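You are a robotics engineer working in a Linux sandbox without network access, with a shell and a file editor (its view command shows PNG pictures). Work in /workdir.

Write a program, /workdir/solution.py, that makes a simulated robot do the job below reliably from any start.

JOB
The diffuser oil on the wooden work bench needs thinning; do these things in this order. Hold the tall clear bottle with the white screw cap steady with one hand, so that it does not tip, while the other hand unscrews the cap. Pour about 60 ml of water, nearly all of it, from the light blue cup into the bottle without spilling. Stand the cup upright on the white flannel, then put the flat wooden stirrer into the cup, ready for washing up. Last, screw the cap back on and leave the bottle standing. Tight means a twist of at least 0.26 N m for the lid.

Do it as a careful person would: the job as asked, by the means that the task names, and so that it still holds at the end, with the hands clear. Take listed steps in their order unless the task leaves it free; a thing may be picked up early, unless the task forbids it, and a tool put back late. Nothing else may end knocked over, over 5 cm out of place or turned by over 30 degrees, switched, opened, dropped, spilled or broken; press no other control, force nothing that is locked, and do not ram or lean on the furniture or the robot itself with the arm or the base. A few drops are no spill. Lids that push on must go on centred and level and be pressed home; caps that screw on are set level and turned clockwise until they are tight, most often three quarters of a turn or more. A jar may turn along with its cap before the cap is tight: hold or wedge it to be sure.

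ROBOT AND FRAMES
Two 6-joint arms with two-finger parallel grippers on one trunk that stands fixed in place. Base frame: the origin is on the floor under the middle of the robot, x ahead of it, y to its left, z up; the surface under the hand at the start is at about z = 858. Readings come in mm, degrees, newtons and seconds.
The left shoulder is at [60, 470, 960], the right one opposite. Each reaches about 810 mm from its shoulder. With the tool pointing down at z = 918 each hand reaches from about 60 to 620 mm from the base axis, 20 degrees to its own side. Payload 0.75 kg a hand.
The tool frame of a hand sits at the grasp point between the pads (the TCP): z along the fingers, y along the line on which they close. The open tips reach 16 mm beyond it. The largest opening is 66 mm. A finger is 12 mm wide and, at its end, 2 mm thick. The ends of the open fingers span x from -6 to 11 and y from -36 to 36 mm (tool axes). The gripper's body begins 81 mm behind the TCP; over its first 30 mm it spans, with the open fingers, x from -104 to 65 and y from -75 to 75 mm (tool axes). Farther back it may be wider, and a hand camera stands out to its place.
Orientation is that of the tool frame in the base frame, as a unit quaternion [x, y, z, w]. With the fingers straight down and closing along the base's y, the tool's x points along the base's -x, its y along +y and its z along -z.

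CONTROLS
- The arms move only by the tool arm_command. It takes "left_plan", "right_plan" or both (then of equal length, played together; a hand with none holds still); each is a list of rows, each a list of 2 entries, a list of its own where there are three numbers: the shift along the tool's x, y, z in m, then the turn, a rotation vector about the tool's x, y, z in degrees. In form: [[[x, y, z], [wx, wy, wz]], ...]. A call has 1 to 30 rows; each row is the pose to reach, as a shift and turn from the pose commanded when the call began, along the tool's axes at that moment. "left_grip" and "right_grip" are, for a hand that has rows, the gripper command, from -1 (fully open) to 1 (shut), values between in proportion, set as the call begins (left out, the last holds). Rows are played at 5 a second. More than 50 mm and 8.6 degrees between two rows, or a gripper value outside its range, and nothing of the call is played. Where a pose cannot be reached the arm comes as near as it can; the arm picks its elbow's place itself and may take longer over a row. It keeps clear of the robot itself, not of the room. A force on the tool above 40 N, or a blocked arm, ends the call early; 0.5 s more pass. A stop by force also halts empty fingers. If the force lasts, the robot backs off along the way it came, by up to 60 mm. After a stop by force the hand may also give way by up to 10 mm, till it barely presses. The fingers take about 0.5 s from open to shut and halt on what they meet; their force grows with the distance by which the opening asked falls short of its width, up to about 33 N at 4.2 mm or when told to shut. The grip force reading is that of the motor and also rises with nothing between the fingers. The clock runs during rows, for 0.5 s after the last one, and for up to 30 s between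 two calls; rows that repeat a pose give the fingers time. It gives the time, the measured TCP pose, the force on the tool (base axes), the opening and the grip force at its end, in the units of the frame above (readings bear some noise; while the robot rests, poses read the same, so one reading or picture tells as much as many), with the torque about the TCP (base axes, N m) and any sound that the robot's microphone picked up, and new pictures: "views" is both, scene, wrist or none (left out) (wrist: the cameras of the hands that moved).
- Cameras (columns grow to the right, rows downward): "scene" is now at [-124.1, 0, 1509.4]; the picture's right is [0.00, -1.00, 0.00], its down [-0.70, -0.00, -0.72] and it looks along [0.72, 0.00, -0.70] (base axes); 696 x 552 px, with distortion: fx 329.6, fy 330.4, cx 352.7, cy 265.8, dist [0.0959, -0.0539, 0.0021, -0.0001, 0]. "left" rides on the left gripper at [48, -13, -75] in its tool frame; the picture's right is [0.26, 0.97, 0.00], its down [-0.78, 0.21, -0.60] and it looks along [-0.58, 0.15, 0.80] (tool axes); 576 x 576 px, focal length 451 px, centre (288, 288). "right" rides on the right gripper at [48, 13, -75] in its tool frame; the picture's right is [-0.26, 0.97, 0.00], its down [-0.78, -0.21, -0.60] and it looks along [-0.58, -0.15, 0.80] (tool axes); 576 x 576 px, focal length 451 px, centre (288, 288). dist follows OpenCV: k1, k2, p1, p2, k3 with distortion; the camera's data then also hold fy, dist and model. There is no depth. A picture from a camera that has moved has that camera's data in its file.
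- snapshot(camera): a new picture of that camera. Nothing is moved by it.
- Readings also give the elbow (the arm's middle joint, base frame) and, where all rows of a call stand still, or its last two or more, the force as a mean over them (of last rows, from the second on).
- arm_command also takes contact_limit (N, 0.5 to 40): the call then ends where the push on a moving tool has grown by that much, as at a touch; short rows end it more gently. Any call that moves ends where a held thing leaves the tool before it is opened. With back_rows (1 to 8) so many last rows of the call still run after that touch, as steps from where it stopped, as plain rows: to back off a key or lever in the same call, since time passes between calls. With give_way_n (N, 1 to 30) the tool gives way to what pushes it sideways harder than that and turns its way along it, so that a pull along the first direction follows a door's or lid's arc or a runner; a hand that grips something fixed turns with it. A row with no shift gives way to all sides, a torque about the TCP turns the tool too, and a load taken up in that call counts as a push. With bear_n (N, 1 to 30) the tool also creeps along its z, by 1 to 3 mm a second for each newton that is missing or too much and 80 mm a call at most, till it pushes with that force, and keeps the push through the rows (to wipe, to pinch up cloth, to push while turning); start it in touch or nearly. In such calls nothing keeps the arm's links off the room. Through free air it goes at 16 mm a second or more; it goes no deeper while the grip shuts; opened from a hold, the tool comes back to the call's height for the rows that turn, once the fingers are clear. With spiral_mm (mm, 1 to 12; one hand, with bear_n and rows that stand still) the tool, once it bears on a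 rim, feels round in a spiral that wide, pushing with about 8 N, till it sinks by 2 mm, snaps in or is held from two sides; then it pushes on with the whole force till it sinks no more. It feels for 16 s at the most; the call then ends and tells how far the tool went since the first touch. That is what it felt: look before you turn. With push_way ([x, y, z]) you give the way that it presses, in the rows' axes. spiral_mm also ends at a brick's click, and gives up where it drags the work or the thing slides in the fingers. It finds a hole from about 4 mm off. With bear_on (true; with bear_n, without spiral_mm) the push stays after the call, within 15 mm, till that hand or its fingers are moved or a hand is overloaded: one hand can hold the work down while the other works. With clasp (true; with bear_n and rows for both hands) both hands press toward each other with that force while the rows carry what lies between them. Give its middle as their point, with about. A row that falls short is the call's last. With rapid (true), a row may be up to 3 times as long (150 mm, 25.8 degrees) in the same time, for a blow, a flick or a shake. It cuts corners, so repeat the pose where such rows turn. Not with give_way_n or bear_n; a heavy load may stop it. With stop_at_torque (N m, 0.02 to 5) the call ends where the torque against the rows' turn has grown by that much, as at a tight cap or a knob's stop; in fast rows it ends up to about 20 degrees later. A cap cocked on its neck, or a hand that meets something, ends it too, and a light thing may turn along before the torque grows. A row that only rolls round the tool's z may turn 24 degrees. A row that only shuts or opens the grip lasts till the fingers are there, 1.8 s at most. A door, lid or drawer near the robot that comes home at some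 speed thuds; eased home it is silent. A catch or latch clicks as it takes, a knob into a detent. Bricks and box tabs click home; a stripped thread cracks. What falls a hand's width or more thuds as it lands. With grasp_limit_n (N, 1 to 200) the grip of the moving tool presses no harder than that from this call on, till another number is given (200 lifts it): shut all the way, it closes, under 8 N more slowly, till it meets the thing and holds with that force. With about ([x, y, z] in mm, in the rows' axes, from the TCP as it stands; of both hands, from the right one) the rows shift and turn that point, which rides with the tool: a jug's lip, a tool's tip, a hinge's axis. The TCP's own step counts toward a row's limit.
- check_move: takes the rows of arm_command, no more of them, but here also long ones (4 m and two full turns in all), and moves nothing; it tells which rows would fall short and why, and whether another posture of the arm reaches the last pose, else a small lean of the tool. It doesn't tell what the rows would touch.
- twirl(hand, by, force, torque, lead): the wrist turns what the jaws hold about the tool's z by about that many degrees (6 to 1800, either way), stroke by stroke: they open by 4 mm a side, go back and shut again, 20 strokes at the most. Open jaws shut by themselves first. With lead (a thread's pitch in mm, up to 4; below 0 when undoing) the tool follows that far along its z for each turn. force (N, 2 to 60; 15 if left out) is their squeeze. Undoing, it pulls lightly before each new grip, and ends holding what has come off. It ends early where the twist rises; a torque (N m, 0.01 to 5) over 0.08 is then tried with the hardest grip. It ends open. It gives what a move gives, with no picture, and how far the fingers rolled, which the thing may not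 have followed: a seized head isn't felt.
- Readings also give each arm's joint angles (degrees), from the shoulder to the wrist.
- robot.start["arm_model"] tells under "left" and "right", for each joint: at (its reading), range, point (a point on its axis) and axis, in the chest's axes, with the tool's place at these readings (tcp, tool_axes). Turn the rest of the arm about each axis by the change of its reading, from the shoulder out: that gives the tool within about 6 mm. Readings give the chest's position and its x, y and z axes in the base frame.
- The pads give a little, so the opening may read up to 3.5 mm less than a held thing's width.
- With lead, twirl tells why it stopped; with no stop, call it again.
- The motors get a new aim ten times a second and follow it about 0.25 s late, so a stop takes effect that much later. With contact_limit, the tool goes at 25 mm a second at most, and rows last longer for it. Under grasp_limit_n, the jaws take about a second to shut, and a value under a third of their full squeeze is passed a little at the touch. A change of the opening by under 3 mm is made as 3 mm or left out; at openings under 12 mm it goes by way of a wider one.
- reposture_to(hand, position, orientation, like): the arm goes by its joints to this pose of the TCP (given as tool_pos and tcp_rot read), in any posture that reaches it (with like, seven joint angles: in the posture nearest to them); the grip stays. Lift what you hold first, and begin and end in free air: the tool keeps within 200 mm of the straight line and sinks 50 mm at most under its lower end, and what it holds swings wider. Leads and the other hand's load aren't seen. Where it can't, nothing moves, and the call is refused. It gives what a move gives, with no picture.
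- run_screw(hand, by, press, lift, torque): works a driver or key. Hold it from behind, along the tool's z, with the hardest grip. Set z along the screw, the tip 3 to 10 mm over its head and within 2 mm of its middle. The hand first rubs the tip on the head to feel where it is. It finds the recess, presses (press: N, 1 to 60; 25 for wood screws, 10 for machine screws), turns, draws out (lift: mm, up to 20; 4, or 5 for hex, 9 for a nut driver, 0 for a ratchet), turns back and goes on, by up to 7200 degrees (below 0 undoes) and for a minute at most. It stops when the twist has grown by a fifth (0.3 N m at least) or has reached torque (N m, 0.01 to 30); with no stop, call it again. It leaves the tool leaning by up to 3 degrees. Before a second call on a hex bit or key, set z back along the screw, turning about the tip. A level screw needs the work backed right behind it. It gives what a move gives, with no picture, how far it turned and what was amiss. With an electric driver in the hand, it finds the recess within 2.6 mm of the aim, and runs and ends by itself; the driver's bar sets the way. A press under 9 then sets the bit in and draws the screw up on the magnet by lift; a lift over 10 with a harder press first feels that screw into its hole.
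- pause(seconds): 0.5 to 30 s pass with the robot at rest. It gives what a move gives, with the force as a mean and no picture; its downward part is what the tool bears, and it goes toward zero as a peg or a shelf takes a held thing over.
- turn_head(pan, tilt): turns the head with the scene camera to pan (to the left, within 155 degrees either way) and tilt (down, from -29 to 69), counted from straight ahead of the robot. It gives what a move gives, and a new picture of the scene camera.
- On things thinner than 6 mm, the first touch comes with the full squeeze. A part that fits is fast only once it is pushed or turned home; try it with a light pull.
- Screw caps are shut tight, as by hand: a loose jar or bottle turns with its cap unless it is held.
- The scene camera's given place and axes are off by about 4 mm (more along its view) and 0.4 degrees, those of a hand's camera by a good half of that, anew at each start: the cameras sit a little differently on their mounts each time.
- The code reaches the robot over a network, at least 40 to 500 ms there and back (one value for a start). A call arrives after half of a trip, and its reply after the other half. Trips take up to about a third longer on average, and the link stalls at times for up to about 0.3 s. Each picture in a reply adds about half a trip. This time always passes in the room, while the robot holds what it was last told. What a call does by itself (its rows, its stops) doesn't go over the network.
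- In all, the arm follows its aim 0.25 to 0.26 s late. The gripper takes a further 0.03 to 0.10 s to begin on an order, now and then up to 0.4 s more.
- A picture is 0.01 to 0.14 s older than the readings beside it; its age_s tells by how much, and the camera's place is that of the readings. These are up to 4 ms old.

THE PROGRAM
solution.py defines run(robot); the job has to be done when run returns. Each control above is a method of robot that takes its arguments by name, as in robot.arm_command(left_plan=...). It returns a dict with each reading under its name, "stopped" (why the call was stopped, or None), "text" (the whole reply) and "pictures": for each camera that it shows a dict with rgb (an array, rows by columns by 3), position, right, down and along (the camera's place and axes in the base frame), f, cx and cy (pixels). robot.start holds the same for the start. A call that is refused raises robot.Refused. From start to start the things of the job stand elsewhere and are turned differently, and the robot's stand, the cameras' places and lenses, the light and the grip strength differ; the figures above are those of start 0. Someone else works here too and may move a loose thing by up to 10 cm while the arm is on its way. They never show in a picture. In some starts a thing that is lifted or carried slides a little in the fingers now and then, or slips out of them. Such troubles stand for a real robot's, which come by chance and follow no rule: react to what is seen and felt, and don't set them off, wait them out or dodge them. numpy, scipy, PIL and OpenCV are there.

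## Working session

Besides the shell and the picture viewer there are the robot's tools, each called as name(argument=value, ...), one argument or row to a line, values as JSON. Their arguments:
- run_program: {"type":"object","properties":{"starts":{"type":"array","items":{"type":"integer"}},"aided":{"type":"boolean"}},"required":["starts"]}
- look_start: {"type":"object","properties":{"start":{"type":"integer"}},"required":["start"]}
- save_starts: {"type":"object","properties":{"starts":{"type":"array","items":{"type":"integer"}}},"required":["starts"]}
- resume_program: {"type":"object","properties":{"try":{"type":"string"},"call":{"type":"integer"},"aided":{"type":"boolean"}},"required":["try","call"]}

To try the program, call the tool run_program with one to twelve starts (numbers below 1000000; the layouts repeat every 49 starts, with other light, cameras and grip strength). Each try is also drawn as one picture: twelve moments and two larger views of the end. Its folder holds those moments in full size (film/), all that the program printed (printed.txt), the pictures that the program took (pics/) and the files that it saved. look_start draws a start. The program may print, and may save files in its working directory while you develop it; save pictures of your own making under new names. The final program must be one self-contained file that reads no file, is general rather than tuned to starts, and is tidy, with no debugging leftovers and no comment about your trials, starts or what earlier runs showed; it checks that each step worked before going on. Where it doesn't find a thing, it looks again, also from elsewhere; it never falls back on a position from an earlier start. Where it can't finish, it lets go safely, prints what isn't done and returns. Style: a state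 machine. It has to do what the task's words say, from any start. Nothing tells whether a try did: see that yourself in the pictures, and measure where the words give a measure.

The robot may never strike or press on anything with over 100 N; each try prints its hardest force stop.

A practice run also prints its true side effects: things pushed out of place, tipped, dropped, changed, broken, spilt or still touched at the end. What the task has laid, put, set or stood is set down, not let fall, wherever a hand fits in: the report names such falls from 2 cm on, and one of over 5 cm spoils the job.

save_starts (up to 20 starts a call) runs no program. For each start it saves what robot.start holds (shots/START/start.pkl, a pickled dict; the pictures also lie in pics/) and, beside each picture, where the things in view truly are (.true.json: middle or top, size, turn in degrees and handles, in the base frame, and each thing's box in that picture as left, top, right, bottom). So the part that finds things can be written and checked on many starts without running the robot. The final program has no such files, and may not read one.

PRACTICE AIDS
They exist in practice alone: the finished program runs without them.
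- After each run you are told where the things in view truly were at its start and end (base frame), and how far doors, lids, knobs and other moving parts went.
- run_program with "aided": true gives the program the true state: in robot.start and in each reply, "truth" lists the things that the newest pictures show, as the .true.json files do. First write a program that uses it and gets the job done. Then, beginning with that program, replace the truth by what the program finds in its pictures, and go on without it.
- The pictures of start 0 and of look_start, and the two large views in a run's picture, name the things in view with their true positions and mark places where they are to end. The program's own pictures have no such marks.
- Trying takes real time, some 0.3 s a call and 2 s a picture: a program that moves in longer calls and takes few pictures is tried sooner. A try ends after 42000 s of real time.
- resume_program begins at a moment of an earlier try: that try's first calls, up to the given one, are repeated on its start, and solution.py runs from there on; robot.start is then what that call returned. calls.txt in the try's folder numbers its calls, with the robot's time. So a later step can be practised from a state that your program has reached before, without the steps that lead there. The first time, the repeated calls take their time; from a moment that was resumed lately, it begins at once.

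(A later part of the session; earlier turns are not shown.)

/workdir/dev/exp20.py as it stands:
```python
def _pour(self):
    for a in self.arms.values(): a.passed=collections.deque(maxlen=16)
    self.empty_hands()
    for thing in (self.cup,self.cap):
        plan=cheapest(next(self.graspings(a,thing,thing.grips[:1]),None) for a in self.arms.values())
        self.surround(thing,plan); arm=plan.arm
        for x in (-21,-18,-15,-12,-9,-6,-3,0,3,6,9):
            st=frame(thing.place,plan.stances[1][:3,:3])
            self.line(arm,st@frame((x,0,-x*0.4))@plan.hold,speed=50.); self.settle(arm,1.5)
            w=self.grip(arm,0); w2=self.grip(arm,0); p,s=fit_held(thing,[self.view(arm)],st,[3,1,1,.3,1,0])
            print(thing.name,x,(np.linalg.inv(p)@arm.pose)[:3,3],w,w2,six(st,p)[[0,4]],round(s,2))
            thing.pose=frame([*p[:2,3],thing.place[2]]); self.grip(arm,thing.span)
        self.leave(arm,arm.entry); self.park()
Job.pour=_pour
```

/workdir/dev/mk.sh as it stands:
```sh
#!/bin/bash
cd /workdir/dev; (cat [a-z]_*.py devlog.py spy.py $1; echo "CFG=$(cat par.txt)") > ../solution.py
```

resume_program(
  try="039_start43",
  call=61,
)

```text
start 43: the program ran to its end; ended at 404 s after 144 calls; force stops 0; side effects: none; picture: runs/040_start43/film.png
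truly, at the start (base frame, mm): diffuser oil bottle middle [394.0, 28.0, 965.0], turned -75.0 degrees; soaking beaker middle [530.0, 208.0, 901.0], turned 115.0 degrees; face flannel middle [417.0, -221.0, 862.0], its own corners [[343.0, -133.0, 862.0], [330.0, -290.0, 862.0], [487.0, -306.0, 862.0], [500.0, -149.0, 862.0]], 100% lying open; wooden stirrer middle [364.0, 351.0, 862.0], turned 59.0 degrees; stud press lever middle [646.0, -361.0, 1086.0], turned to -0.0 degrees (shut 0.0, open 32.0); leather tab middle [580.0, -397.0, 863.0], turned -105.0 degrees; leather tab middle [585.0, -297.0, 863.0], turned -85.0 degrees; spare brush head middle [638.0, 528.0, 866.0], turned -103.0 degrees; make-up brush middle [636.0, 403.0, 866.0], turned -81.0 degrees
truly, at the end (base frame, mm): diffuser oil bottle middle [393.0, 28.0, 965.0], turned -67.0 degrees; soaking beaker middle [535.0, 209.0, 901.0], turned 115.0 degrees; face flannel middle [417.0, -221.0, 862.0], its own corners [[343.0, -133.0, 862.0], [330.0, -290.0, 862.0], [487.0, -306.0, 862.0], [500.0, -149.0, 862.0]], 100% lying open; wooden stirrer middle [364.0, 351.0, 862.0], turned 59.0 degrees; stud press lever middle [646.0, -361.0, 1086.0], turned to -0.0 degrees (shut 0.0, open 32.0)
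truly, parts that move: stud press lever turns from 0 (shut) to 32 (open) degrees: -0 at the start, -0 to -0 on the way, -0 at the end; stud press ram slides from 0 (shut) to 37 (open) mm: 0 at the start, 0 to 0 on the way, 0 at the end; hot towel cabinet door turns from 0 (shut) to 88 (open) degrees: 0 at the start, 0 to 0 on the way, 0 at the end; electric toothbrush power button slides from 0 (shut) to 3 (open) mm: -0 at the start, -0 to -0 on the way, -0 at the end; label printer print button slides from 0 (shut) to 3 (open) mm: -0 at the start, -0 to -0 on the way, -0 at the end; ultraviolet steriliser start button slides from 0 (shut) to 3 (open) mm: -0 at the start, -0 to -0 on the way, -0 at the end; left bench unit top drawer slides from 0 (shut) to 504 (open) mm: 0 at the start, 0 to 0 on the way, 0 at the end; battery tester test button slides from 0 (shut) to 3 (open) mm: -0 at the start, -0 to -0 on the way, -0 at the end
cup -21 [-20.9   0.1  44.5] 56.4 56.4 [-0.7 -0.1] 0.84
cup -18 [-17.5   0.2  42.4] 57.7 57.7 [ 0.6 -0.3] 0.78
cup -15 [-15.1   0.2  41.6] 58.6 58.6 [ 1.3 -1. ] 0.78
cup -12 [-12.   -0.1  40. ] 59.2 59.2 [0.4 0.2] 0.65
cup -9 [-9.2 -0.2 38.8] 59.2 59.2 [0.2 0.3] 0.71
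cup -6 [-6.7 -0.2 37.1] 59.2 59.2 [2.1 0.4] 0.62
cup -3 [-3.   0.2 36.9] 58.6 58.6 [ 1.2 -0.9] 0.72
cup 0 [ 0.1  0.3 35.1] 57.4 57.4 [ 0.9 -1.2] 0.77
cup 3 [ 3.8  0.4 35.2] 56.1 56.1 [ 1.2 -1.6] 0.84
cup 6 [ 7.1  0.3 33.2] 55.2 55.2 [-0.7 -0.9] 0.85
cup 9 [ 9.8  0.1 32.4] 54.6 54.6 [ 0.2 -1.3] 0.9
cap -21 [-21.6   0.6  31. ] 0.0 0.0 [0.1 0. ] 0.0
cap -18 [-17.3  -0.   29.8] 0.0 0.0 [0.4 0.1] 0.0
cap -15 [-14.6   0.3  28.4] 0.0 0.0 [0. 0.] 0.0
cap -12 [-11.    0.7  26.9] 0.0 0.0 [-0.2 -0. ] 0.0
cap -9 [-8.4  0.  25.9] 0.0 0.0 [0.2 0. ] 0.0
cap -6 [-5.2 -0.2 25.5] 0.0 0.0 [-0. -0.] 0.0
cap -3 [-2.2 -0.  24.2] 0.0 0.0 [0. 0.] 0.0
cap 0 [ 0.7  0.2 22.1] 0.0 0.0 [0.4 0.1] 0.01
cap 3 [ 4.2  0.4 20.6] 0.0 0.0 [-0.2 -0. ] 0.01
cap 6 [ 6.4  0.3 19.6] 0.0 0.0 [ 0.2 -0. ] 0.01
cap 9 [10.9 -0.6 19.3] 0.0 0.0 [-0.6  0.1] 0.02
```

```bash
cd /workdir/dev; sed -i 's/for thing in (self.cup,self.cap):/for thing in (self.cap,self.bottle):/; s/for x in (-21,-18,-15,-12,-9,-6,-3,0,3,6,9):/for x in (6,3,0,-2,-4,-6,-8,-10,-12,-14):/; s/-x\*0.4/0/; s/w2=self.grip(arm,0); //; s/,w,w2,/,w,/; s/p,s=fit_held(thing,\[self.view(arm)\],st,\[3,1,1,.3,1,0\])/p,s=thing.fit_near(self.view(arm)); thing.pose=p; p=frame(p[:3,3],st[:3,:3])/; s/thing.pose=frame(\[\*p\[:2,3\],thing.place\[2\]\]); //' exp20.py; ./mk.sh main.py
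```

```text
(no output)
```

resume_program(
  try="039_start43",
  call=61,
)

```text
start 43: the program ran to its end; ended at 370 s after 128 calls; force stops 0; side effects: none; picture: runs/041_start43/film.png
truly, at the start (base frame, mm): diffuser oil bottle middle [394.0, 28.0, 965.0], turned -75.0 degrees; soaking beaker middle [530.0, 208.0, 901.0], turned 115.0 degrees; face flannel middle [417.0, -221.0, 862.0], its own corners [[343.0, -133.0, 862.0], [330.0, -290.0, 862.0], [487.0, -306.0, 862.0], [500.0, -149.0, 862.0]], 100% lying open; wooden stirrer middle [364.0, 351.0, 862.0], turned 59.0 degrees; stud press lever middle [646.0, -361.0, 1086.0], turned to -0.0 degrees (shut 0.0, open 32.0); leather tab middle [580.0, -397.0, 863.0], turned -105.0 degrees; leather tab middle [585.0, -297.0, 863.0], turned -85.0 degrees; spare brush head middle [638.0, 528.0, 866.0], turned -103.0 degrees; make-up brush middle [636.0, 403.0, 866.0], turned -81.0 degrees
truly, at the end (base frame, mm): diffuser oil bottle middle [397.0, 30.0, 965.0], turned -61.0 degrees; soaking beaker middle [530.0, 208.0, 901.0], turned 115.0 degrees; face flannel middle [417.0, -221.0, 862.0], its own corners [[343.0, -133.0, 862.0], [330.0, -290.0, 862.0], [487.0, -306.0, 862.0], [500.0, -149.0, 862.0]], 100% lying open; wooden stirrer middle [364.0, 351.0, 862.0], turned 59.0 degrees; stud press lever middle [646.0, -361.0, 1086.0], turned to -0.0 degrees (shut 0.0, open 32.0); lid middle [531.0, 394.0, 874.0], turned -58.0 degrees
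truly, parts that move: stud press lever turns from 0 (shut) to 32 (open) degrees: -0 at the start, -0 to -0 on the way, -0 at the end; battery charger switch slides from 0 (shut) to 14 (open) mm: 0 at the start, 0 to 0 on the way, 0 at the end; left bench unit top drawer slides from 0 (shut) to 504 (open) mm: 0 at the start, 0 to 0 on the way, 0 at the end; ultraviolet steriliser start button slides from 0 (shut) to 3 (open) mm: -0 at the start, -0 to -0 on the way, -0 at the end; electric toothbrush power button slides from 0 (shut) to 3 (open) mm: -0 at the start, -0 to -0 on the way, -0 at the end
cap 6 [ 5.3 -0.  22. ] 34.4 [1.4 0. ] 0.93
cap 3 [ 3.4 -0.1 24.9] 35.3 [-0.5  0. ] 0.9
cap 0 [-0.5 -0.2 24.3] 36.3 [-0.3  0. ] 0.92
cap -2 [-2.3 -0.1 24.1] 36.3 [-0.1  0. ] 0.91
cap -4 [-4.4 -0.2 23.6] 36.3 [-0.  0.] 0.92
cap -6 [-6.5  0.  21.3] 36.3 [-0.1  0. ] 0.91
cap -8 [-8.5 -0.  23.3] 36.3 [-0.4  0. ] 0.93
cap -10 [-10.5  -0.   23.4] 36.3 [-0.  0.] 0.92
cap -12 [-12.4   0.   23.7] 36.0 [-0.1  0. ] 0.9
cap -14 [-14.2   0.1  23.9] 35.3 [-0.4  0. ] 0.85
bottle 6 [  2.5  -0.1 168.2] 38.1 [-0.1  0. ] 0.93
bottle 3 [ -0.9  -0.3 168.2] 37.5 [-0.3  0. ] 0.87
bottle 0 [ -5.6   0.4 173.1] 33.5 [0.3 0. ] 0.91
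bottle -2 [ -7.4   0.1 169.7] 36.6 [0. 0.] 0.87
bottle -4 [ -9.4   0.2 171.9] 33.5 [-0.1  0. ] 0.89
bottle -6 [ -9.9   0.3 170.2] 35.3 [-0.9  0. ] 0.85
bottle -8 [-12.5   0.8 171.1] 33.8 [0.1 0. ] 0.81
bottle -10 [-15.7   1.1 171.8] 33.2 [2.7 0. ] 0.83
bottle -12 [-17.5   0.7 171.6] 33.2 [2.3 0. ] 0.86
bottle -14 [-17.9   0.1 171.8] 32.9 [0.5 0. ] 0.87
```

```bash
cd /workdir/dev; ls; cat par.txt; cat mk.sh; wc [a-z]_*.py; cat a_kin.py b_cam.py c_see.py
```

```text
S
a_kin.py
b_cam.py
c_see.py
d_move.py
design.py
devlog.py
dry.py
e_plan.py
ed.py
exp1.py
exp10.py
exp11.py
exp12.py
exp13.py
exp14.py
exp15.py
exp2.py
exp20.py
exp3.py
exp4.py
exp5.py
exp6.py
exp7.py
exp8.py
exp9.py
f_hand.py
fit1.py
fit2.py
fits.py
fr.py
g_job.py
kin.py
lib.py
lock
main.py
mem.py
mk.sh
mkpre.py
mkset.py
mkset2.py
mkworlds.py
mont.py
nopour.py
par.txt
par2.txt
pourexp.py
pourexp2.py
pourexp3.py
seq.py
sets.txt
sfm.py
slide.py
spy.py
t.py
t10.py
t11.py
t11b.py
t12.py
t13.py
t14.py
t15.py
t16.py
t17.py
t18.py
t19.py
t2.py
t20.py
t21.py
t22.py
t23.py
t24.py
t25.py
t26.py
t27.py
t28.py
t29.py
t3.py
t30.py
t31.py
t32.py
t33.py
t34.py
t35.py
t36.py
t37.py
t38.py
t39.py
t4.py
t5.py
t6.py
t7.py
t8.py
t9.py
test1.py
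test_cal.py
top.py
tr.py
{'ck':'039_start43/ck_pour.pkl','state':'pour','fix':'exp20.py'}
#!/bin/bash
cd /workdir/dev; (cat [a-z]_*.py devlog.py spy.py $1; echo "CFG=$(cat par.txt)") > ../solution.py
  217  1037  8187 a_kin.py
  186  1100  9190 b_cam.py
  360  2272 17166 c_see.py
  170   974  8492 d_move.py
  193  1238 10042 e_plan.py
  329  1963 16813 f_hand.py
  424  2165 20434 g_job.py
 1879 10749 90324 total
import collections
import contextlib
import functools
import heapq
import itertools

import cv2
import numpy as np
from scipy import ndimage
from scipy.sparse.csgraph import dijkstra
from scipy.spatial.distance import cdist
from scipy.spatial.transform import Rotation as Rot

# ---------------------------------------------------------------- kinematics

HANDS = ("left", "right")
UP = np.array([0.0, 0.0, 1.0])
UPPER_ARM, FOREARM, HAND_LENGTH = 305.9, 300.0, 199.7
ELBOW_SET = np.radians(11.25)
JOINT_LOW = np.radians([-120, -98, 39, -170, 6, -172])
JOINT_HIGH = np.radians([120, 68, 160, 170, 124, 172])
READY = np.radians([0, -22, 82, 0, 112, 0])


class Trouble(Exception):
    """A step has not worked."""


class Cramped(Trouble):
    """There is no room for a step with the things standing as they do."""


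class Stuck(Trouble):
    """A thing does not yield, so that trying again is of little use."""


def unit(v):
    return v / np.linalg.norm(v, axis=-1, keepdims=True)


def ramp(x, low, high):
    return np.clip((x - low) / (high - low), 0, 1)


def rot_x(a):
    c, s = np.cos(a), np.sin(a)
    return np.array([[1, 0, 0], [0, c, -s], [0, s, c]])


def rot_y(a):
    c, s = np.cos(a), np.sin(a)
    return np.array([[c, 0, s], [0, 1, 0], [-s, 0, c]])


def rot_z(a):
    c, s = np.cos(a), np.sin(a)
    return np.array([[c, -s, 0], [s, c, 0], [0, 0, 1]])


def righting(axis):
    """The least rotation that makes an axis point up."""
    return rot_z(np.pi) @ cv2.Rodrigues(np.pi * unit(axis + UP))[0]


def frame(position=(0, 0, 0), rotation=np.eye(3)):
    pose = np.eye(4)
    pose[:3, :3], pose[:3, 3] = rotation, position
    return pose


def apply(pose, points):
    return np.asarray(points, float) @ pose[:3, :3].T + pose[:3, 3]


def nudged(pose, values):
    """A pose shifted (mm) and turned (degrees) in its own axes."""
    return pose @ frame(values[:3], cv2.Rodrigues(np.radians(values[3:]))[0])


def turned(pose, degrees):
    return pose @ frame(rotation=rot_z(np.radians(degrees)))


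def raised(pose, height):
    return frame(UP * height) @ pose


def backed(pose, distance):
    return pose @ frame((0, 0, -distance))


def tool_axes(heading, pitch, roll=0.0):
    """Fingers along a heading, pitched below the level and rolled (all in degrees)."""
    return rot_z(np.radians(heading)) @ rot_y(np.radians(90 + pitch)) @ rot_z(np.radians(roll))


def gap_between(a, b):
    """Distance (mm) and angle (degrees) between two poses."""
    cosine = (np.trace(a[:3, :3].T @ b[:3, :3]) - 1) / 2
    return np.linalg.norm(a[:3, 3] - b[:3, 3]), np.degrees(np.arccos(np.clip(cosine, -1, 1)))


class Arm:
    """One arm. `error` holds its joint zeros, its base shift and its camera's shift and turn.

    `thing` is what it carries, and `hold` the tool's pose in that thing's frame.
    While it works on something, `entry` is the pose in free air from which it came in.
    `passed` holds the corners of its last routes, by which it can always go back.
    """

    ERROR_SPREAD = np.r_[[1.2] * 3, [4.0] * 3, [8.0] * 3, [2.0] * 3, [0.25] * 3]

    def __init__(self, name, start):
        self.name = name
        self.side = 1.0 if name == "left" else -1.0
        self.shoulder = np.add(start["chest position"], start["arm_model"][name]["point"][1])
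        self.error = np.zeros(15)
        self.note(start)
        self.aim = self.read.copy()
        self.goal = self.read.copy()
        self.way = np.zeros(6)
        self.trim = np.zeros(6)
        self.thing = self.hold = self.entry = self.other = None
        self.passed = collections.deque(maxlen=16)
        self.mount = np.linalg.inv(self.chain(self.read)[0]) @ camera_pose(start["pictures"][name])

    def note(self, reply):
        """Takes the readings. The joint angles are rounded, so the finer tool position refines them."""
        q = np.radians(np.delete(reply[self.name + "_joint angles"], 2))
        pose, axes, points = self.chain(q)
        levers = np.cross(axes, pose[:3, 3] - points)
        self.read = q + levers @ np.linalg.solve(levers.T @ levers + 1e4 * np.eye(3),
                                                 reply[self.name + "_tool_pos"] - pose[:3, 3])
        self.opening = reply[self.name + "_grip_width"]

    @property
    def zero(self):
        return np.radians(self.error[:6])

    @property
    def joints(self):
        return self.read + self.zero

    @property
    def pose(self):
        return self.forward(self.joints)

    @property
    def load_pose(self):
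        return self.pose @ np.linalg.inv(self.hold)

    def chain(self, q):
        """Tool pose, joint axes and points on these axes, for the nominal arm."""
        turn = -self.side
        waist = rot_z(turn * q[0])
        elbow = self.shoulder + (waist @ rot_y(q[1] + ELBOW_SET))[:, 2] * UPPER_ARM
        forearm = waist @ rot_y(q[1] + q[2]) @ rot_z(turn * q[3])
        wrist = elbow + forearm[:, 2] * FOREARM
        tool = forearm @ rot_y(q[4]) @ rot_z(turn * q[5])
        axes = [turn * UP, waist[:, 1], waist[:, 1], turn * forearm[:, 2], forearm[:, 1], turn * tool[:, 2]]
        points = [self.shoulder, self.shoulder, elbow, wrist, wrist, wrist]
        return frame(wrist + tool[:, 2] * HAND_LENGTH, tool), np.array(axes), np.array(points)

    def forward(self, q):
        return frame(self.error[6:9]) @ self.chain(q)[0]

    def eye(self):
        """The camera's pose in the tool frame."""
        turn = Rot.from_rotvec(self.error[12:], degrees=True).as_matrix()
        return frame(self.mount[:3, 3] + self.error[9:12], turn @ self.mount[:3, :3])

    def posture(self, pose):
        """The joint angles that reach a pose, or None."""
        turn = -self.side
        wrist = pose[:3, 3] - pose[:3, 2] * HAND_LENGTH - self.shoulder - self.error[6:9]
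        cosine = (wrist @ wrist - UPPER_ARM ** 2 - FOREARM ** 2) / (2 * UPPER_ARM * FOREARM)
        if abs(cosine) >= 1:
            return None
        bend = np.arccos(cosine)
        heading = np.arctan2(wrist[1], wrist[0])
        lean = (np.arctan2(np.hypot(wrist[0], wrist[1]), wrist[2])
                - np.arctan2(FOREARM * np.sin(bend), UPPER_ARM + FOREARM * cosine))
        m = (rot_z(heading) @ rot_y(lean + bend)).T @ pose[:3, :3]
        q = np.array([turn * heading, lean - ELBOW_SET, bend + ELBOW_SET, turn * np.arctan2(m[1, 2], m[0, 2]),
                      np.arctan2(np.hypot(m[0, 2], m[1, 2]), m[2, 2]), turn * np.arctan2(m[2, 1], -m[2, 0])])
        return q if (q > JOINT_LOW).all() and (q < JOINT_HIGH).all() else None

    def follow(self, poses, q):
        """The joint path from q through the poses along straight lines, or None."""
        path, here = [q], self.forward(q)
        for pose in poses:
            distance, angle = gap_between(here, pose)
            steps = int(max(distance / 15, angle / 6)) + 1
            spin = cv2.Rodrigues(here[:3, :3].T @ pose[:3, :3])[0]
            for u in np.arange(1, steps + 1) / steps:
                q = self.posture(frame(here[:3, 3] * (1 - u) + pose[:3, 3] * u,
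                                       here[:3, :3] @ cv2.Rodrigues(spin * u)[0]))
                if q is None or np.abs(q - path[-1]).max() > 0.6:
                    return None
                path.append(q)
            here = pose
        return path

    def trail(self, q, way):
        """How far weight and friction keep the joints off their command, after moving in the given ways."""
        pose, axes, points = self.chain(q)
        masses = np.array([0.8, 0.7, 0.9, self.thing.mass if self.thing else 0.0])
        places = np.array([(points[1] + points[2]) / 2, (points[2] + points[3]) / 2,
                           apply(pose, (-10, 0, -120)), pose[:3, 3]])
        levers = places[None] - points[:, None]
        borne = np.arange(6)[:, None] <= np.array([1, 2, 5, 5])
        torque = (borne * (levers[..., 0] * axes[:, 1:2] - levers[..., 1] * axes[:, :1])) @ masses * 9.81e-3
        sag = np.array([0, 0.2, 0, 0, 0, 0]) + np.array([0, 0.18, 0.12, 0.5, 0.2, 0]) * torque
        friction = np.array([0.19, 0.42, 0.19, 0.21, 0.27, 0.23]) + np.array([0, 0.11, 0.07, 0, 0, 0]) * np.abs(torque)
        return np.radians(sag - friction * way)


# ---------------------------------------------------------------- cameras and their calibration

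def camera_pose(picture):
    u, _, vt = np.linalg.svd(np.column_stack([picture["right"], picture["down"], picture["along"]]))
    return frame(picture["position"], u @ vt)


FINGER = np.array([[-6.5, 0, 16.5], [6.5, 0, 16.5], [-6.5, 3, 16.5], [6.5, 3, 16.5], [-14, 19, -20], [18, 19, -20],
                   [-24, 0, -50], [26, 0, -48], [-24, 30, -50], [28, 30, -48]])


class Head:
    """The scene camera. `error` holds its shift and turn on the mount."""

    ERROR_SPREAD = np.r_[3.0, 3.0, 5.0, [0.3] * 3]

    def __init__(self):
        self.error = np.zeros(6)


class View:
    """A picture together with the place of its camera."""

    def __init__(self, picture, carrier):
        self.rgb = np.ascontiguousarray(picture["rgb"], np.uint8)
        self.focal = np.array([picture["f"], picture.get("fy", picture["f"])], float)
        self.centre = np.array([picture["cx"], picture["cy"]], float) - 0.5
        self.dist = np.array(picture.get("dist", np.zeros(5)), float)
        self.carrier = carrier
        self.on_hand = isinstance(carrier, Arm)
        self.read = carrier.read.copy() if self.on_hand else camera_pose(picture)
        self.opening = carrier.opening if self.on_hand else None
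        self.place()

    def place(self):
        error = self.carrier.error
        if self.on_hand:
            self.tool = self.carrier.forward(self.read + self.carrier.zero)
            self.pose = self.tool @ self.carrier.eye()
        else:
            self.pose = nudged(self.read, error)
        self.origin = self.pose[:3, 3]

    def project(self, points):
        """Pixels of points; those outside the lens's field land far off the picture."""
        local = (points - self.origin) @ self.pose[:3, :3]
        depth = np.maximum(local[..., 2], 1e-3)
        x, y = np.clip(local[..., 0] / depth, -9, 9), np.clip(local[..., 1] / depth, -9, 9)
        k1, k2, p1, p2, k3 = self.dist
        r2 = np.minimum(x * x + y * y, 2.0)
        radial = 1 + r2 * (k1 + r2 * (k2 + r2 * k3))
        bent = np.stack([x * radial + 2 * p1 * x * y + p2 * (r2 + 2 * x * x),
                         y * radial + 2 * p2 * x * y + p1 * (r2 + 2 * y * y)], -1)
        return bent * self.focal + self.centre

    def local_rays(self, pixels):
        scaled = ((np.asarray(pixels, float) - self.centre) / self.focal).reshape(-1, 1, 2)
        flat = cv2.undistortPoints(scaled, np.eye(3), self.dist).reshape(-1, 2)
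        return unit(np.c_[flat, np.ones(len(flat))])

    def sees(self, points):
        pixels = self.project(points)
        return ((pixels > 0) & (pixels < self.rgb.shape[1::-1])).all(-1)

    def without(self, image, spheres):
        """The image with NaN wherever it shows the spheres."""
        corners = box(*[(-0.85, 0.85)] * 3)
        for pixels in self.project(spheres[:, None, :3] + (spheres[:, None, 3:] + 3) * corners):
            if np.abs(pixels).max() < 2000:
                cv2.fillConvexPoly(image, cv2.convexHull(pixels.astype(np.int32)), np.nan)
        return image

    def black(self):
        """The large black areas, which are the robot."""
        soft = cv2.GaussianBlur(self.rgb.astype(np.float32), (0, 0), 1.5)
        dark = ((soft.max(2) < 41) & (soft[..., 1:].mean(2) < 1.3 * soft[..., 0] + 3)).astype(np.uint8)
        return cv2.morphologyEx(dark, cv2.MORPH_OPEN, np.ones((15, 15)))

    def tints(self):
        """Balanced brightness, and the logarithms of red and of blue over green; NaN on the robot."""
        hidden = self.black.copy()
        for side in (1, -1) if self.on_hand else ():
            corners = self.project(apply(self.tool, (FINGER + [0, self.opening / 2, 0]) * [1, side, 1]))
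            cv2.fillConvexPoly(hidden, cv2.convexHull(corners.astype(np.int32)), 1)
        rgb = cv2.GaussianBlur(self.rgb.astype(np.float32), (0, 0), 0.6) * self.carrier.gains + 6
        rgb[cv2.dilate(hidden, np.ones((5, 5))) > 0] = np.nan
        return rgb[..., 1].copy(), np.log(rgb[..., 0] / rgb[..., 1]), np.log(rgb[..., 2] / rgb[..., 1])


def find_features(view):
    """Rays (camera axes) and descriptors of a picture's SIFT points, leaving out the black robot."""
    robot = cv2.dilate(view.black, np.ones((15, 15)))
    sift = cv2.SIFT_create(nfeatures=2500, contrastThreshold=0.012, enable_precise_upscale=True)
    points, marks = sift.detectAndCompute(cv2.cvtColor(view.rgb, cv2.COLOR_RGB2GRAY), 1 - robot)
    if len(points) < 10:
        return None
    return view.local_rays([p.pt for p in points]), np.sqrt(marks / marks.sum(1, keepdims=True))


def match_views(views):
    """Matched features of all pairs of views: the two views' numbers and the two rays."""
    features = [find_features(view) for view in views]
    numbers, rays = [np.zeros((0, 2), int)], [np.zeros((0, 2, 3))]
    for i, j in itertools.combinations([k for k, f in enumerate(features) if f], 2):
        if np.linalg.norm(views[i].origin - views[j].origin) < 30:
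            continue
        likeness = features[i][1] @ features[j][1].T
        own, mate = np.arange(len(likeness)), likeness.argmax(1)
        best, mutual = likeness[own, mate], likeness.argmax(0)[mate] == own
        likeness[own, mate] = 0
        clear = mutual & (1 - best < 0.66 * (1 - likeness.max(1)))
        if clear.sum() < 14:
            continue
        a, b = features[i][0][own[clear]], features[j][0][mate[clear]]
        _, agree = cv2.findEssentialMat(a[:, :2] / a[:, 2:], b[:, :2] / b[:, 2:], np.eye(3),
                                        cv2.USAC_FAST, 0.995, 0.005, 400)
< truncated lines 446-575 >
... = view.tints
    bluer = cv2.morphologyEx(cv2.GaussianBlur(np.nan_to_num(blue - red / 2), (0, 0), 0.8), cv2.MORPH_TOPHAT, disc(40))
    return np.maximum(ramp(blue + red / 2, 0.02, 0.45), ramp(bluer, 0.04, 0.8))


def white(view):
    level, red, blue = view.tints
    return ramp(np.hypot(red, blue), 0.45, 0.05) * ramp(level, -20, 110)


def matt_grey(view):
    level, red, blue = view.tints
    grain = cv2.blur(np.nan_to_num(np.abs(cv2.Laplacian(np.log(level + 20), -1, ksize=3))), (5, 5))
    return ramp(np.hypot(red, blue), 0.6, 0.1) * ramp(grain, 0.9, 0.3)


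def colours(view):
    """Unlike the shades above this has three channels, and any change of them counts as an edge."""
    level, red, blue = view.tints
    return np.dstack([0.3 * np.log(level), red, blue])


def outline(view, points):
    """Samples on the outline of a convex body: weights on its points, and outward normals in the picture."""
    pixels = view.project(points)
    hull = cv2.convexHull(pixels.astype(np.float32), returnPoints=False).ravel()
    after = np.roll(hull, -1)
    edges = pixels[after] - pixels[hull]
    lengths = np.linalg.norm(edges, axis=1) + 1e-9
    ends = np.cumsum(lengths)
    marks = np.linspace(0, ends[-1], int(np.clip(ends[-1] / 4, 20, 300)), endpoint=False)
    edge = np.searchsorted(ends, marks)
    weights = np.zeros((len(marks), len(points)))
    weights[np.arange(len(marks)), hull[edge]] = (ends[edge] - marks) / lengths[edge]
    weights[np.arange(len(marks)), after[edge]] += 1 - weights.sum(1)
    return weights, edges[edge, ::-1] * [1, -1] / lengths[edge, None]


def fit_outline(parts, views, guess, spread, reaches=(9, 6, 4, 2.5, 1.5, 1.5)):
    """Moves a thing from a guessed pose until its parts' outlines lie on the edges of their shades in all views.

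    The spread is the guess's doubt along and about its axes; the reaches are how far the edge is sought, in mm.
    Returns the pose and the share of the visible outline that fits.
    """
    sights = [(view, part, shade(view), kernel) for view in views for part, shade, kernel in parts
              if view.sees(apply(guess, part)).mean() > 0.2]
    values, share = np.zeros(6), 0.0
    prior = 1 / (np.array(spread) + 1e-3)
    for reach in reaches:
        slopes, misses, fitting, visible = [np.diag(prior)], [-values * prior], 0.0, 0
        poses = [nudged(guess, values + 0.01 * e) for e in np.eye(7)[:, 1:]]
        for view, part, image, kernel in sights:
            points = apply(poses[0], part)
            weights, normals = outline(view, points)
            pixels = view.project(np.array([apply(pose, weights @ part) for pose in poses]))
            span = max(1.5, reach * view.focal[0] / np.linalg.norm(points.mean(0) - view.origin))
            steps = np.arange(-int(2 * span) - 4, int(2 * span) + 5) / 2
            profiles = sample(image, pixels[0, :, None] + steps[:, None] * normals[:, None])
            signs = ndimage.correlate1d(profiles, kernel, axis=1)[:, 4:-4]
            if signs.ndim == 3:
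                signs = 0.3 * np.tanh(np.linalg.norm(signs, axis=2) / 0.3)
            steps, seen = steps[4:-4], np.isfinite(signs[:, signs.shape[1] // 2])
            signs = np.nan_to_num(signs)
            best = (signs * (1 - 0.4 * (steps / span) ** 2)).argmax(1)
            miss, strength = steps[best], ramp(signs[np.arange(len(best)), best], 0.03, 0.15) * seen
            fitting += np.sum(strength * (np.abs(miss) < max(1.1, (0.7 if image.ndim == 2 else 0.3) * span)))
            visible += seen.sum()
            trust = np.sqrt(strength / (1 + (2.5 * miss / span) ** 2)) / 2
            slopes.append((np.sum((pixels[1:] - pixels[0]) * normals, 2) * trust).T / 0.01)
            misses.append(miss * trust)
        values = values + np.linalg.lstsq(np.concatenate(slopes), np.concatenate(misses), rcond=None)[0]
        share = fitting / max(visible, 25)
    return nudged(guess, values), share


def scan(thing, views, guess, spread):
    """Of many poses round a guess, those at whose outlines an even colour inside gives way to another."""
    offsets = np.random.default_rng(0).normal(size=(2000, 6)) * spread
    poses, scores = np.array([nudged(guess, offset) for offset in offsets]), 0
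    for view, shape in itertools.product(views, thing.shapes):
        weights, normals = outline(view, apply(guess, shape))
        pixels = view.project(weights @ shape @ poses[:, :3, :3].transpose(0, 2, 1) + poses[:, None, :3, 3])
        step = normals * max(1.5, 1.3 * view.focal[0] / np.linalg.norm(apply(guess, shape.mean(0)) - view.origin))
        deep, inner, outer = (sample(colours(view), pixels + k * step) for k in (-3, -1, 1))
        leaps = np.linalg.norm(outer - inner, axis=2) - 1.5 * np.linalg.norm(inner - deep, axis=2)
        scores = scores + np.nan_to_num(ramp(leaps, -0.05, 0.1), nan=0.5).sum(1)
    return poses[np.argsort(-scores)[:6]]


def fit_held(thing, views, guess, spread):
    """Fits a thing in the shadow of the fingers, where its shade tells its edge only roughly."""
    edges = [(shape, colours, EDGE) for shape in thing.shapes]
    starts = [guess, *scan(thing, views, guess, spread)]
    starts += [fit_outline(thing.held_parts, views, guess, spread, reaches)[0]
               for reaches in ((4, 3, 2, 1.5), (12, 9, 6, 4, 2.5, 1.5))]
    fits = [fit_outline(edges, views, start, np.minimum(spread, 2), (2, 1.5, 1, 1.5)) for start in starts]
    return max(fits, key=lambda fit: fit[1] - min(0.25, np.dot(gap_between(fit[0], guess), (0.006, 0.02))))


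def fit_hanging(thing, views, tool):
    """Fits a thing that may be pinched anywhere and have swung by any angle between the fingers."""
    shape, shade, _ = thing.parts[0]
    low, high = shape.min(0), shape.max(0)
    holds = [frame((x, 0, z), tool_axes(0, pitch)) for x, z, pitch in itertools.product(
        np.linspace(low[0], high[0], 12), np.linspace(low[2], high[2], 16), range(-60, 125, 7))]
    poses = tool @ np.linalg.inv(holds)
    cores = thing.body[:, :3] @ poses[:, :3, :3].transpose(0, 2, 1) + poses[:, None, :3, 3]
    scores = sum(np.nan_to_num(sample(shade(view), view.project(cores)), nan=0.7).sum(1) for view in views)
    return max((fit_held(thing, views, pose, [4, 3, 4, 1, 4, 1]) for pose in poses[np.argsort(-scores)[:40:8]]),
               key=lambda fit: fit[1])


def disc(diameter):
    return cv2.getStructuringElement(cv2.MORPH_ELLIPSE, (int(diameter / CELL) | 1,) * 2)


def search(thing, views, grid):
    """How well a thing's marks stand out from the wood, for each of its yaws at each point of a level grid."""
    maps = [mosaic(views, shade, grid + UP * z) for _, shade, z in thing.marks]
    maps = [ramp(cv2.morphologyEx(image, cv2.MORPH_TOPHAT, disc(thing.width)), 0, thing.contrast) for image in maps]
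    wood = mosaic(views, wooden, grid)
    scores = np.zeros((len(thing.yaws), *wood.shape), np.float32)
    for score, yaw in zip(scores, np.radians(thing.yaws)):
        for image, (shapes, _, _) in zip(maps, thing.marks):
            inside = np.zeros((111, 111), np.uint8)
            for shape in shapes:
                corners = np.round((shape @ rot_z(yaw).T)[:, 1::-1] / CELL + 55).astype(np.int32)
                cv2.fillConvexPoly(inside, cv2.convexHull(corners), 1)
            border = cv2.dilate(inside, disc(28)) - inside
            score += (cv2.filter2D(image, -1, inside / inside.sum())
                      + cv2.filter2D(0.3 * wood - image, -1, border / border.sum())) / len(maps)
    return scores


def locate(thing, views, grid, allowed, expected=None):
    """The pose of a thing that stands on the allowed part of a level grid, and how sure that is (0 to about 1).

    A pose where it is expected is preferred to the three places that stand out most.
    """
    scores, guesses, found = search(thing, views, grid), [], []
    scores *= allowed & (scores > 0)
    if expected is not None:
        guesses.append((expected, 2 * scores[:, np.linalg.norm(grid - expected[:3, 3], axis=2) < 12].max(initial=0)))
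    for _ in range(3):
        k, i, j = np.unravel_index(scores.argmax(), scores.shape)
        for yaw in thing.yaw_tries:
            pose, _ = fit_outline(thing.parts, views, turned(frame(grid[i, j]), thing.yaws[k] + yaw),
                                  thing.spread(10, 0), np.minimum([20, 14], thing.width / 6))
            guesses.append((pose, scores[k, i, j]))
        scores[:, np.linalg.norm(grid - grid[i, j], axis=2) < 25] = 0
    for guess, score in guesses:
        pose, share = fit_outline(thing.parts, views, guess, thing.spread(8, 4 if expected is None else 1.5),
                                  np.minimum([9, 6, 4, 2.5, 1.5, 1.5], thing.width / 6))
        found.append((pose, share * score ** 0.5))
    pose, sureness = max(found, key=lambda fit: fit[1])
    likes = [turned(pose, yaw) for yaw in range(0, 360, thing.symmetry)]
    return min(likes, key=lambda like: gap_between(like, guesses[0][0])[1]), sureness


# ---------------------------------------------------------------- the things of the job

def ring(radius, z, count=40, squareness=2.0):
    a = np.linspace(0, 2 * np.pi, count, endpoint=False)
    ways = np.c_[np.cos(a), np.sin(a)]
    return np.c_[radius * ways / np.linalg.norm(ways, squareness, axis=1)[:, None], np.full(count, float(z))]


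def box(xs, ys, zs):
    return np.array(list(itertools.product(xs, ys, zs)), float)


def balls(*groups):
    """Spheres (x, y, z, radius) from pairs of centres and a radius."""
    return np.concatenate([np.insert(np.reshape(centres, (-1, 3)) * 1.0, 3, radius, 1) for centres, radius in groups])


def moved(pose, spheres):
    return np.c_[apply(pose, spheres[:, :3]), spheres[:, 3]]


class Thing:
    """A loose thing. Its frame lies in the middle of its foot, z up; `pose` is None unless it lies by itself.

    It is searched for at all `yaws` by its `marks`, level cuts (shapes, shade, height) that are narrower than `width`.
    Its pose is fitted by its convex `parts` (points, shade, kernel). `body` holds the spheres that it fills.
    It is taken in one of its `grips` (cost, tool pose), turned by one of its `spins`: the fingers come in from
    `stand_off`, opened to `span`, and shut on its `girth`, give or take the `leeway`.
    Its `slides` (mm inward, mm down, degrees) span the ways in which it may shift in the fingers.
    """

    yaws = yaw_tries = spins = [0]
    slides = []
    contrast, symmetry, mass, leeway = 0.7, 360, 0.0, 4
    spills = flat = plain = False
    pose, done = None, False

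    @property
    def place(self):
        return self.pose[:3, 3]

    @property
    def datum(self):
        """The frame that a planned grip goes along with; a round thing's turn does not matter."""
        return self.pose if self.flat else frame(self.place)

    @property
    def spheres(self):
        return moved(self.pose, self.body)

    @property
    def held_parts(self):
        return self.parts

    @property
    def shapes(self):
        return [points for points, _, kernel in self.parts if kernel is EDGE]

    def fit_near(self, view):
        if self.plain:
            return fit_held(self, [view], self.pose, self.spread(4, 1))
        return fit_outline(self.parts, [view], self.pose, self.spread(4, 0 if self.flat else 1))

    def spread(self, across, up):
        return [across, across, up, 0, 0, 1.5 * across * (len(self.yaws) > 1)]


class Cap(Thing):
    name, width, spins = "cap", 70, range(0, 360, 15)
    stand_off, span, girth, plain = 55, 56, 36, True
    GRIP_HEIGHT = 23.0
    SHAPE = np.r_[ring(19.1, 0), ring(18.3, 28.5), ring(17, 30)]
    parts, held_parts = [(SHAPE, white, EDGE)], [(SHAPE, matt_grey, EDGE)]
    marks = [([SHAPE], white, 5), ([SHAPE], white, 28)]
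    body = balls((np.r_[ring(11, 8, 6), ring(11, 22, 6)], 8))
    grips = [(cost, frame(UP * z, tool_axes(0, pitch)))
             for cost, z, pitch in ((0, GRIP_HEIGHT, 45), (0.5, GRIP_HEIGHT, 58), (1, GRIP_HEIGHT, 33))]


class Bottle(Thing):
    name, width, symmetry, yaws, yaw_tries, spins = "bottle", 130, 90, (0, 45), (0, 30, 60), range(0, 360, 10)
    stand_off, span, girth, leeway, mass, spills = 70, 66, 37.5, 6, 0.25, True
    CAP_SEAT, MOUTH, LEAD = 186.5, 213.0, 4.0
    LABEL = np.r_[ring(38.7, 22, 60, 3.3), ring(38.7, 106.5, 60, 3.3)]
    BAND = (ring(38, 108.5, 60, 3.3), dark_blue, RIDGE)
    COLLAR = np.r_[ring(19, 181), ring(19, 185)]
    body = balls((box([0], [0], [46, 75, 105]), 46), ([0, 0, 140], 30), ([0, 0, 175], 20), ([0, 0, 199], 22))
    grips = [(0, backed(frame(UP * 169, tool_axes(0, 4, 180)), 4))]
    shut = True

    @property
    def parts(self):
        top = Cap.SHAPE + UP * self.CAP_SEAT if self.shut else self.COLLAR
        return [(self.LABEL, white, EDGE), self.BAND, (top, white, EDGE)]

    @property
    def marks(self):
        return [([self.LABEL], white, 50)] + [([Cap.SHAPE], white, self.CAP_SEAT + 20)] * self.shut


class Cup(Thing):
    """Its glossy wall looks blue only a little inside its true outline."""

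    name, width, spins = "cup", 130, range(0, 360, 15)
    stand_off, span, girth, mass, spills, plain = 75, 66, 57.5, 0.08, True, True
    RIM, HEIGHT, FLOOR = 33.1, 85.0, 8.5
    shapes = [np.r_[ring(27.3, 0), ring(28.5, 2), ring(RIM, HEIGHT - 1), ring(RIM - 0.7, HEIGHT)]]
    parts = [(np.r_[ring(27.3, 0), ring(32.7, HEIGHT + 0.5)], light_blue, EDGE)]
    marks = [([ring(28 + z / 17, 0)], light_blue, z) for z in (5, 45, 82)]
    body = balls((np.concatenate([ring(20 + z / 17, z, 10) for z in (8, 31, 55, 78)]), 8))
    grips = [(cost, frame(UP * 35, tool_axes(0, pitch))) for cost, pitch in ((0, 32), (1.5, 44))]
    slides = list(itertools.product((0, 16), (0, 14, 28, 42), (-26, -13, 0, 13, 26)))


class Stirrer(Thing):
    """The paddle is at its +x end, and only the top looks pale. The grips near the paddle only serve to move it."""

    name, width, yaws, contrast = "stirrer", 32, range(0, 360, 3), 0.25
    stand_off, span, girth, flat = 55, 40, 10.5, True
    TIP = (90, 0, 3)
    shapes = [box([-90, 50], [-6, 6], [0, 6]), box([50, 90], [-10, 10], [0, 6])]
    parts = [(shape * [1, 0.95, 0.35] + UP * 3.9, pale_wood, EDGE) for shape in shapes]
    marks = [(shapes, grey_wood, 5)]
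    body = balls((box(range(-84, 50, 12), [0], [6]), 6), (box([58, 70, 84], [-4, 4], [6]), 6))
    grips = [(cost, frame((x, 0, z), tool_axes(heading, pitch))) for cost, x, z, heading, pitch in (
        (0, -48, 19.5, 0, 50), (0, -48, 19.5, 0, 65), (0.5, -48, 18, 0, 80),
        (3, -48, 17.5, 0, 105), (3, -48, 17.5, 180, 85), (4, -30, 19.5, 180, 60),
        (8, 20, 19.5, 0, 65), (8, 20, 19.5, 180, 65))]
    slides = [(0, 0, angle) for angle in range(-50, 51, 10)]


class Flannel(Thing):
    name, width, symmetry, yaws = "flannel", 200, 90, range(0, 90, 6)
    THICK = 4.0
    SHAPE = box([-79, 79], [-79, 79], [3])
    parts = [(SHAPE, white, EDGE)]
    marks = [([SHAPE], white, 4)]
    body = balls((box([-55, 0, 55], [-55, 0, 55], [-26]), 30))
```

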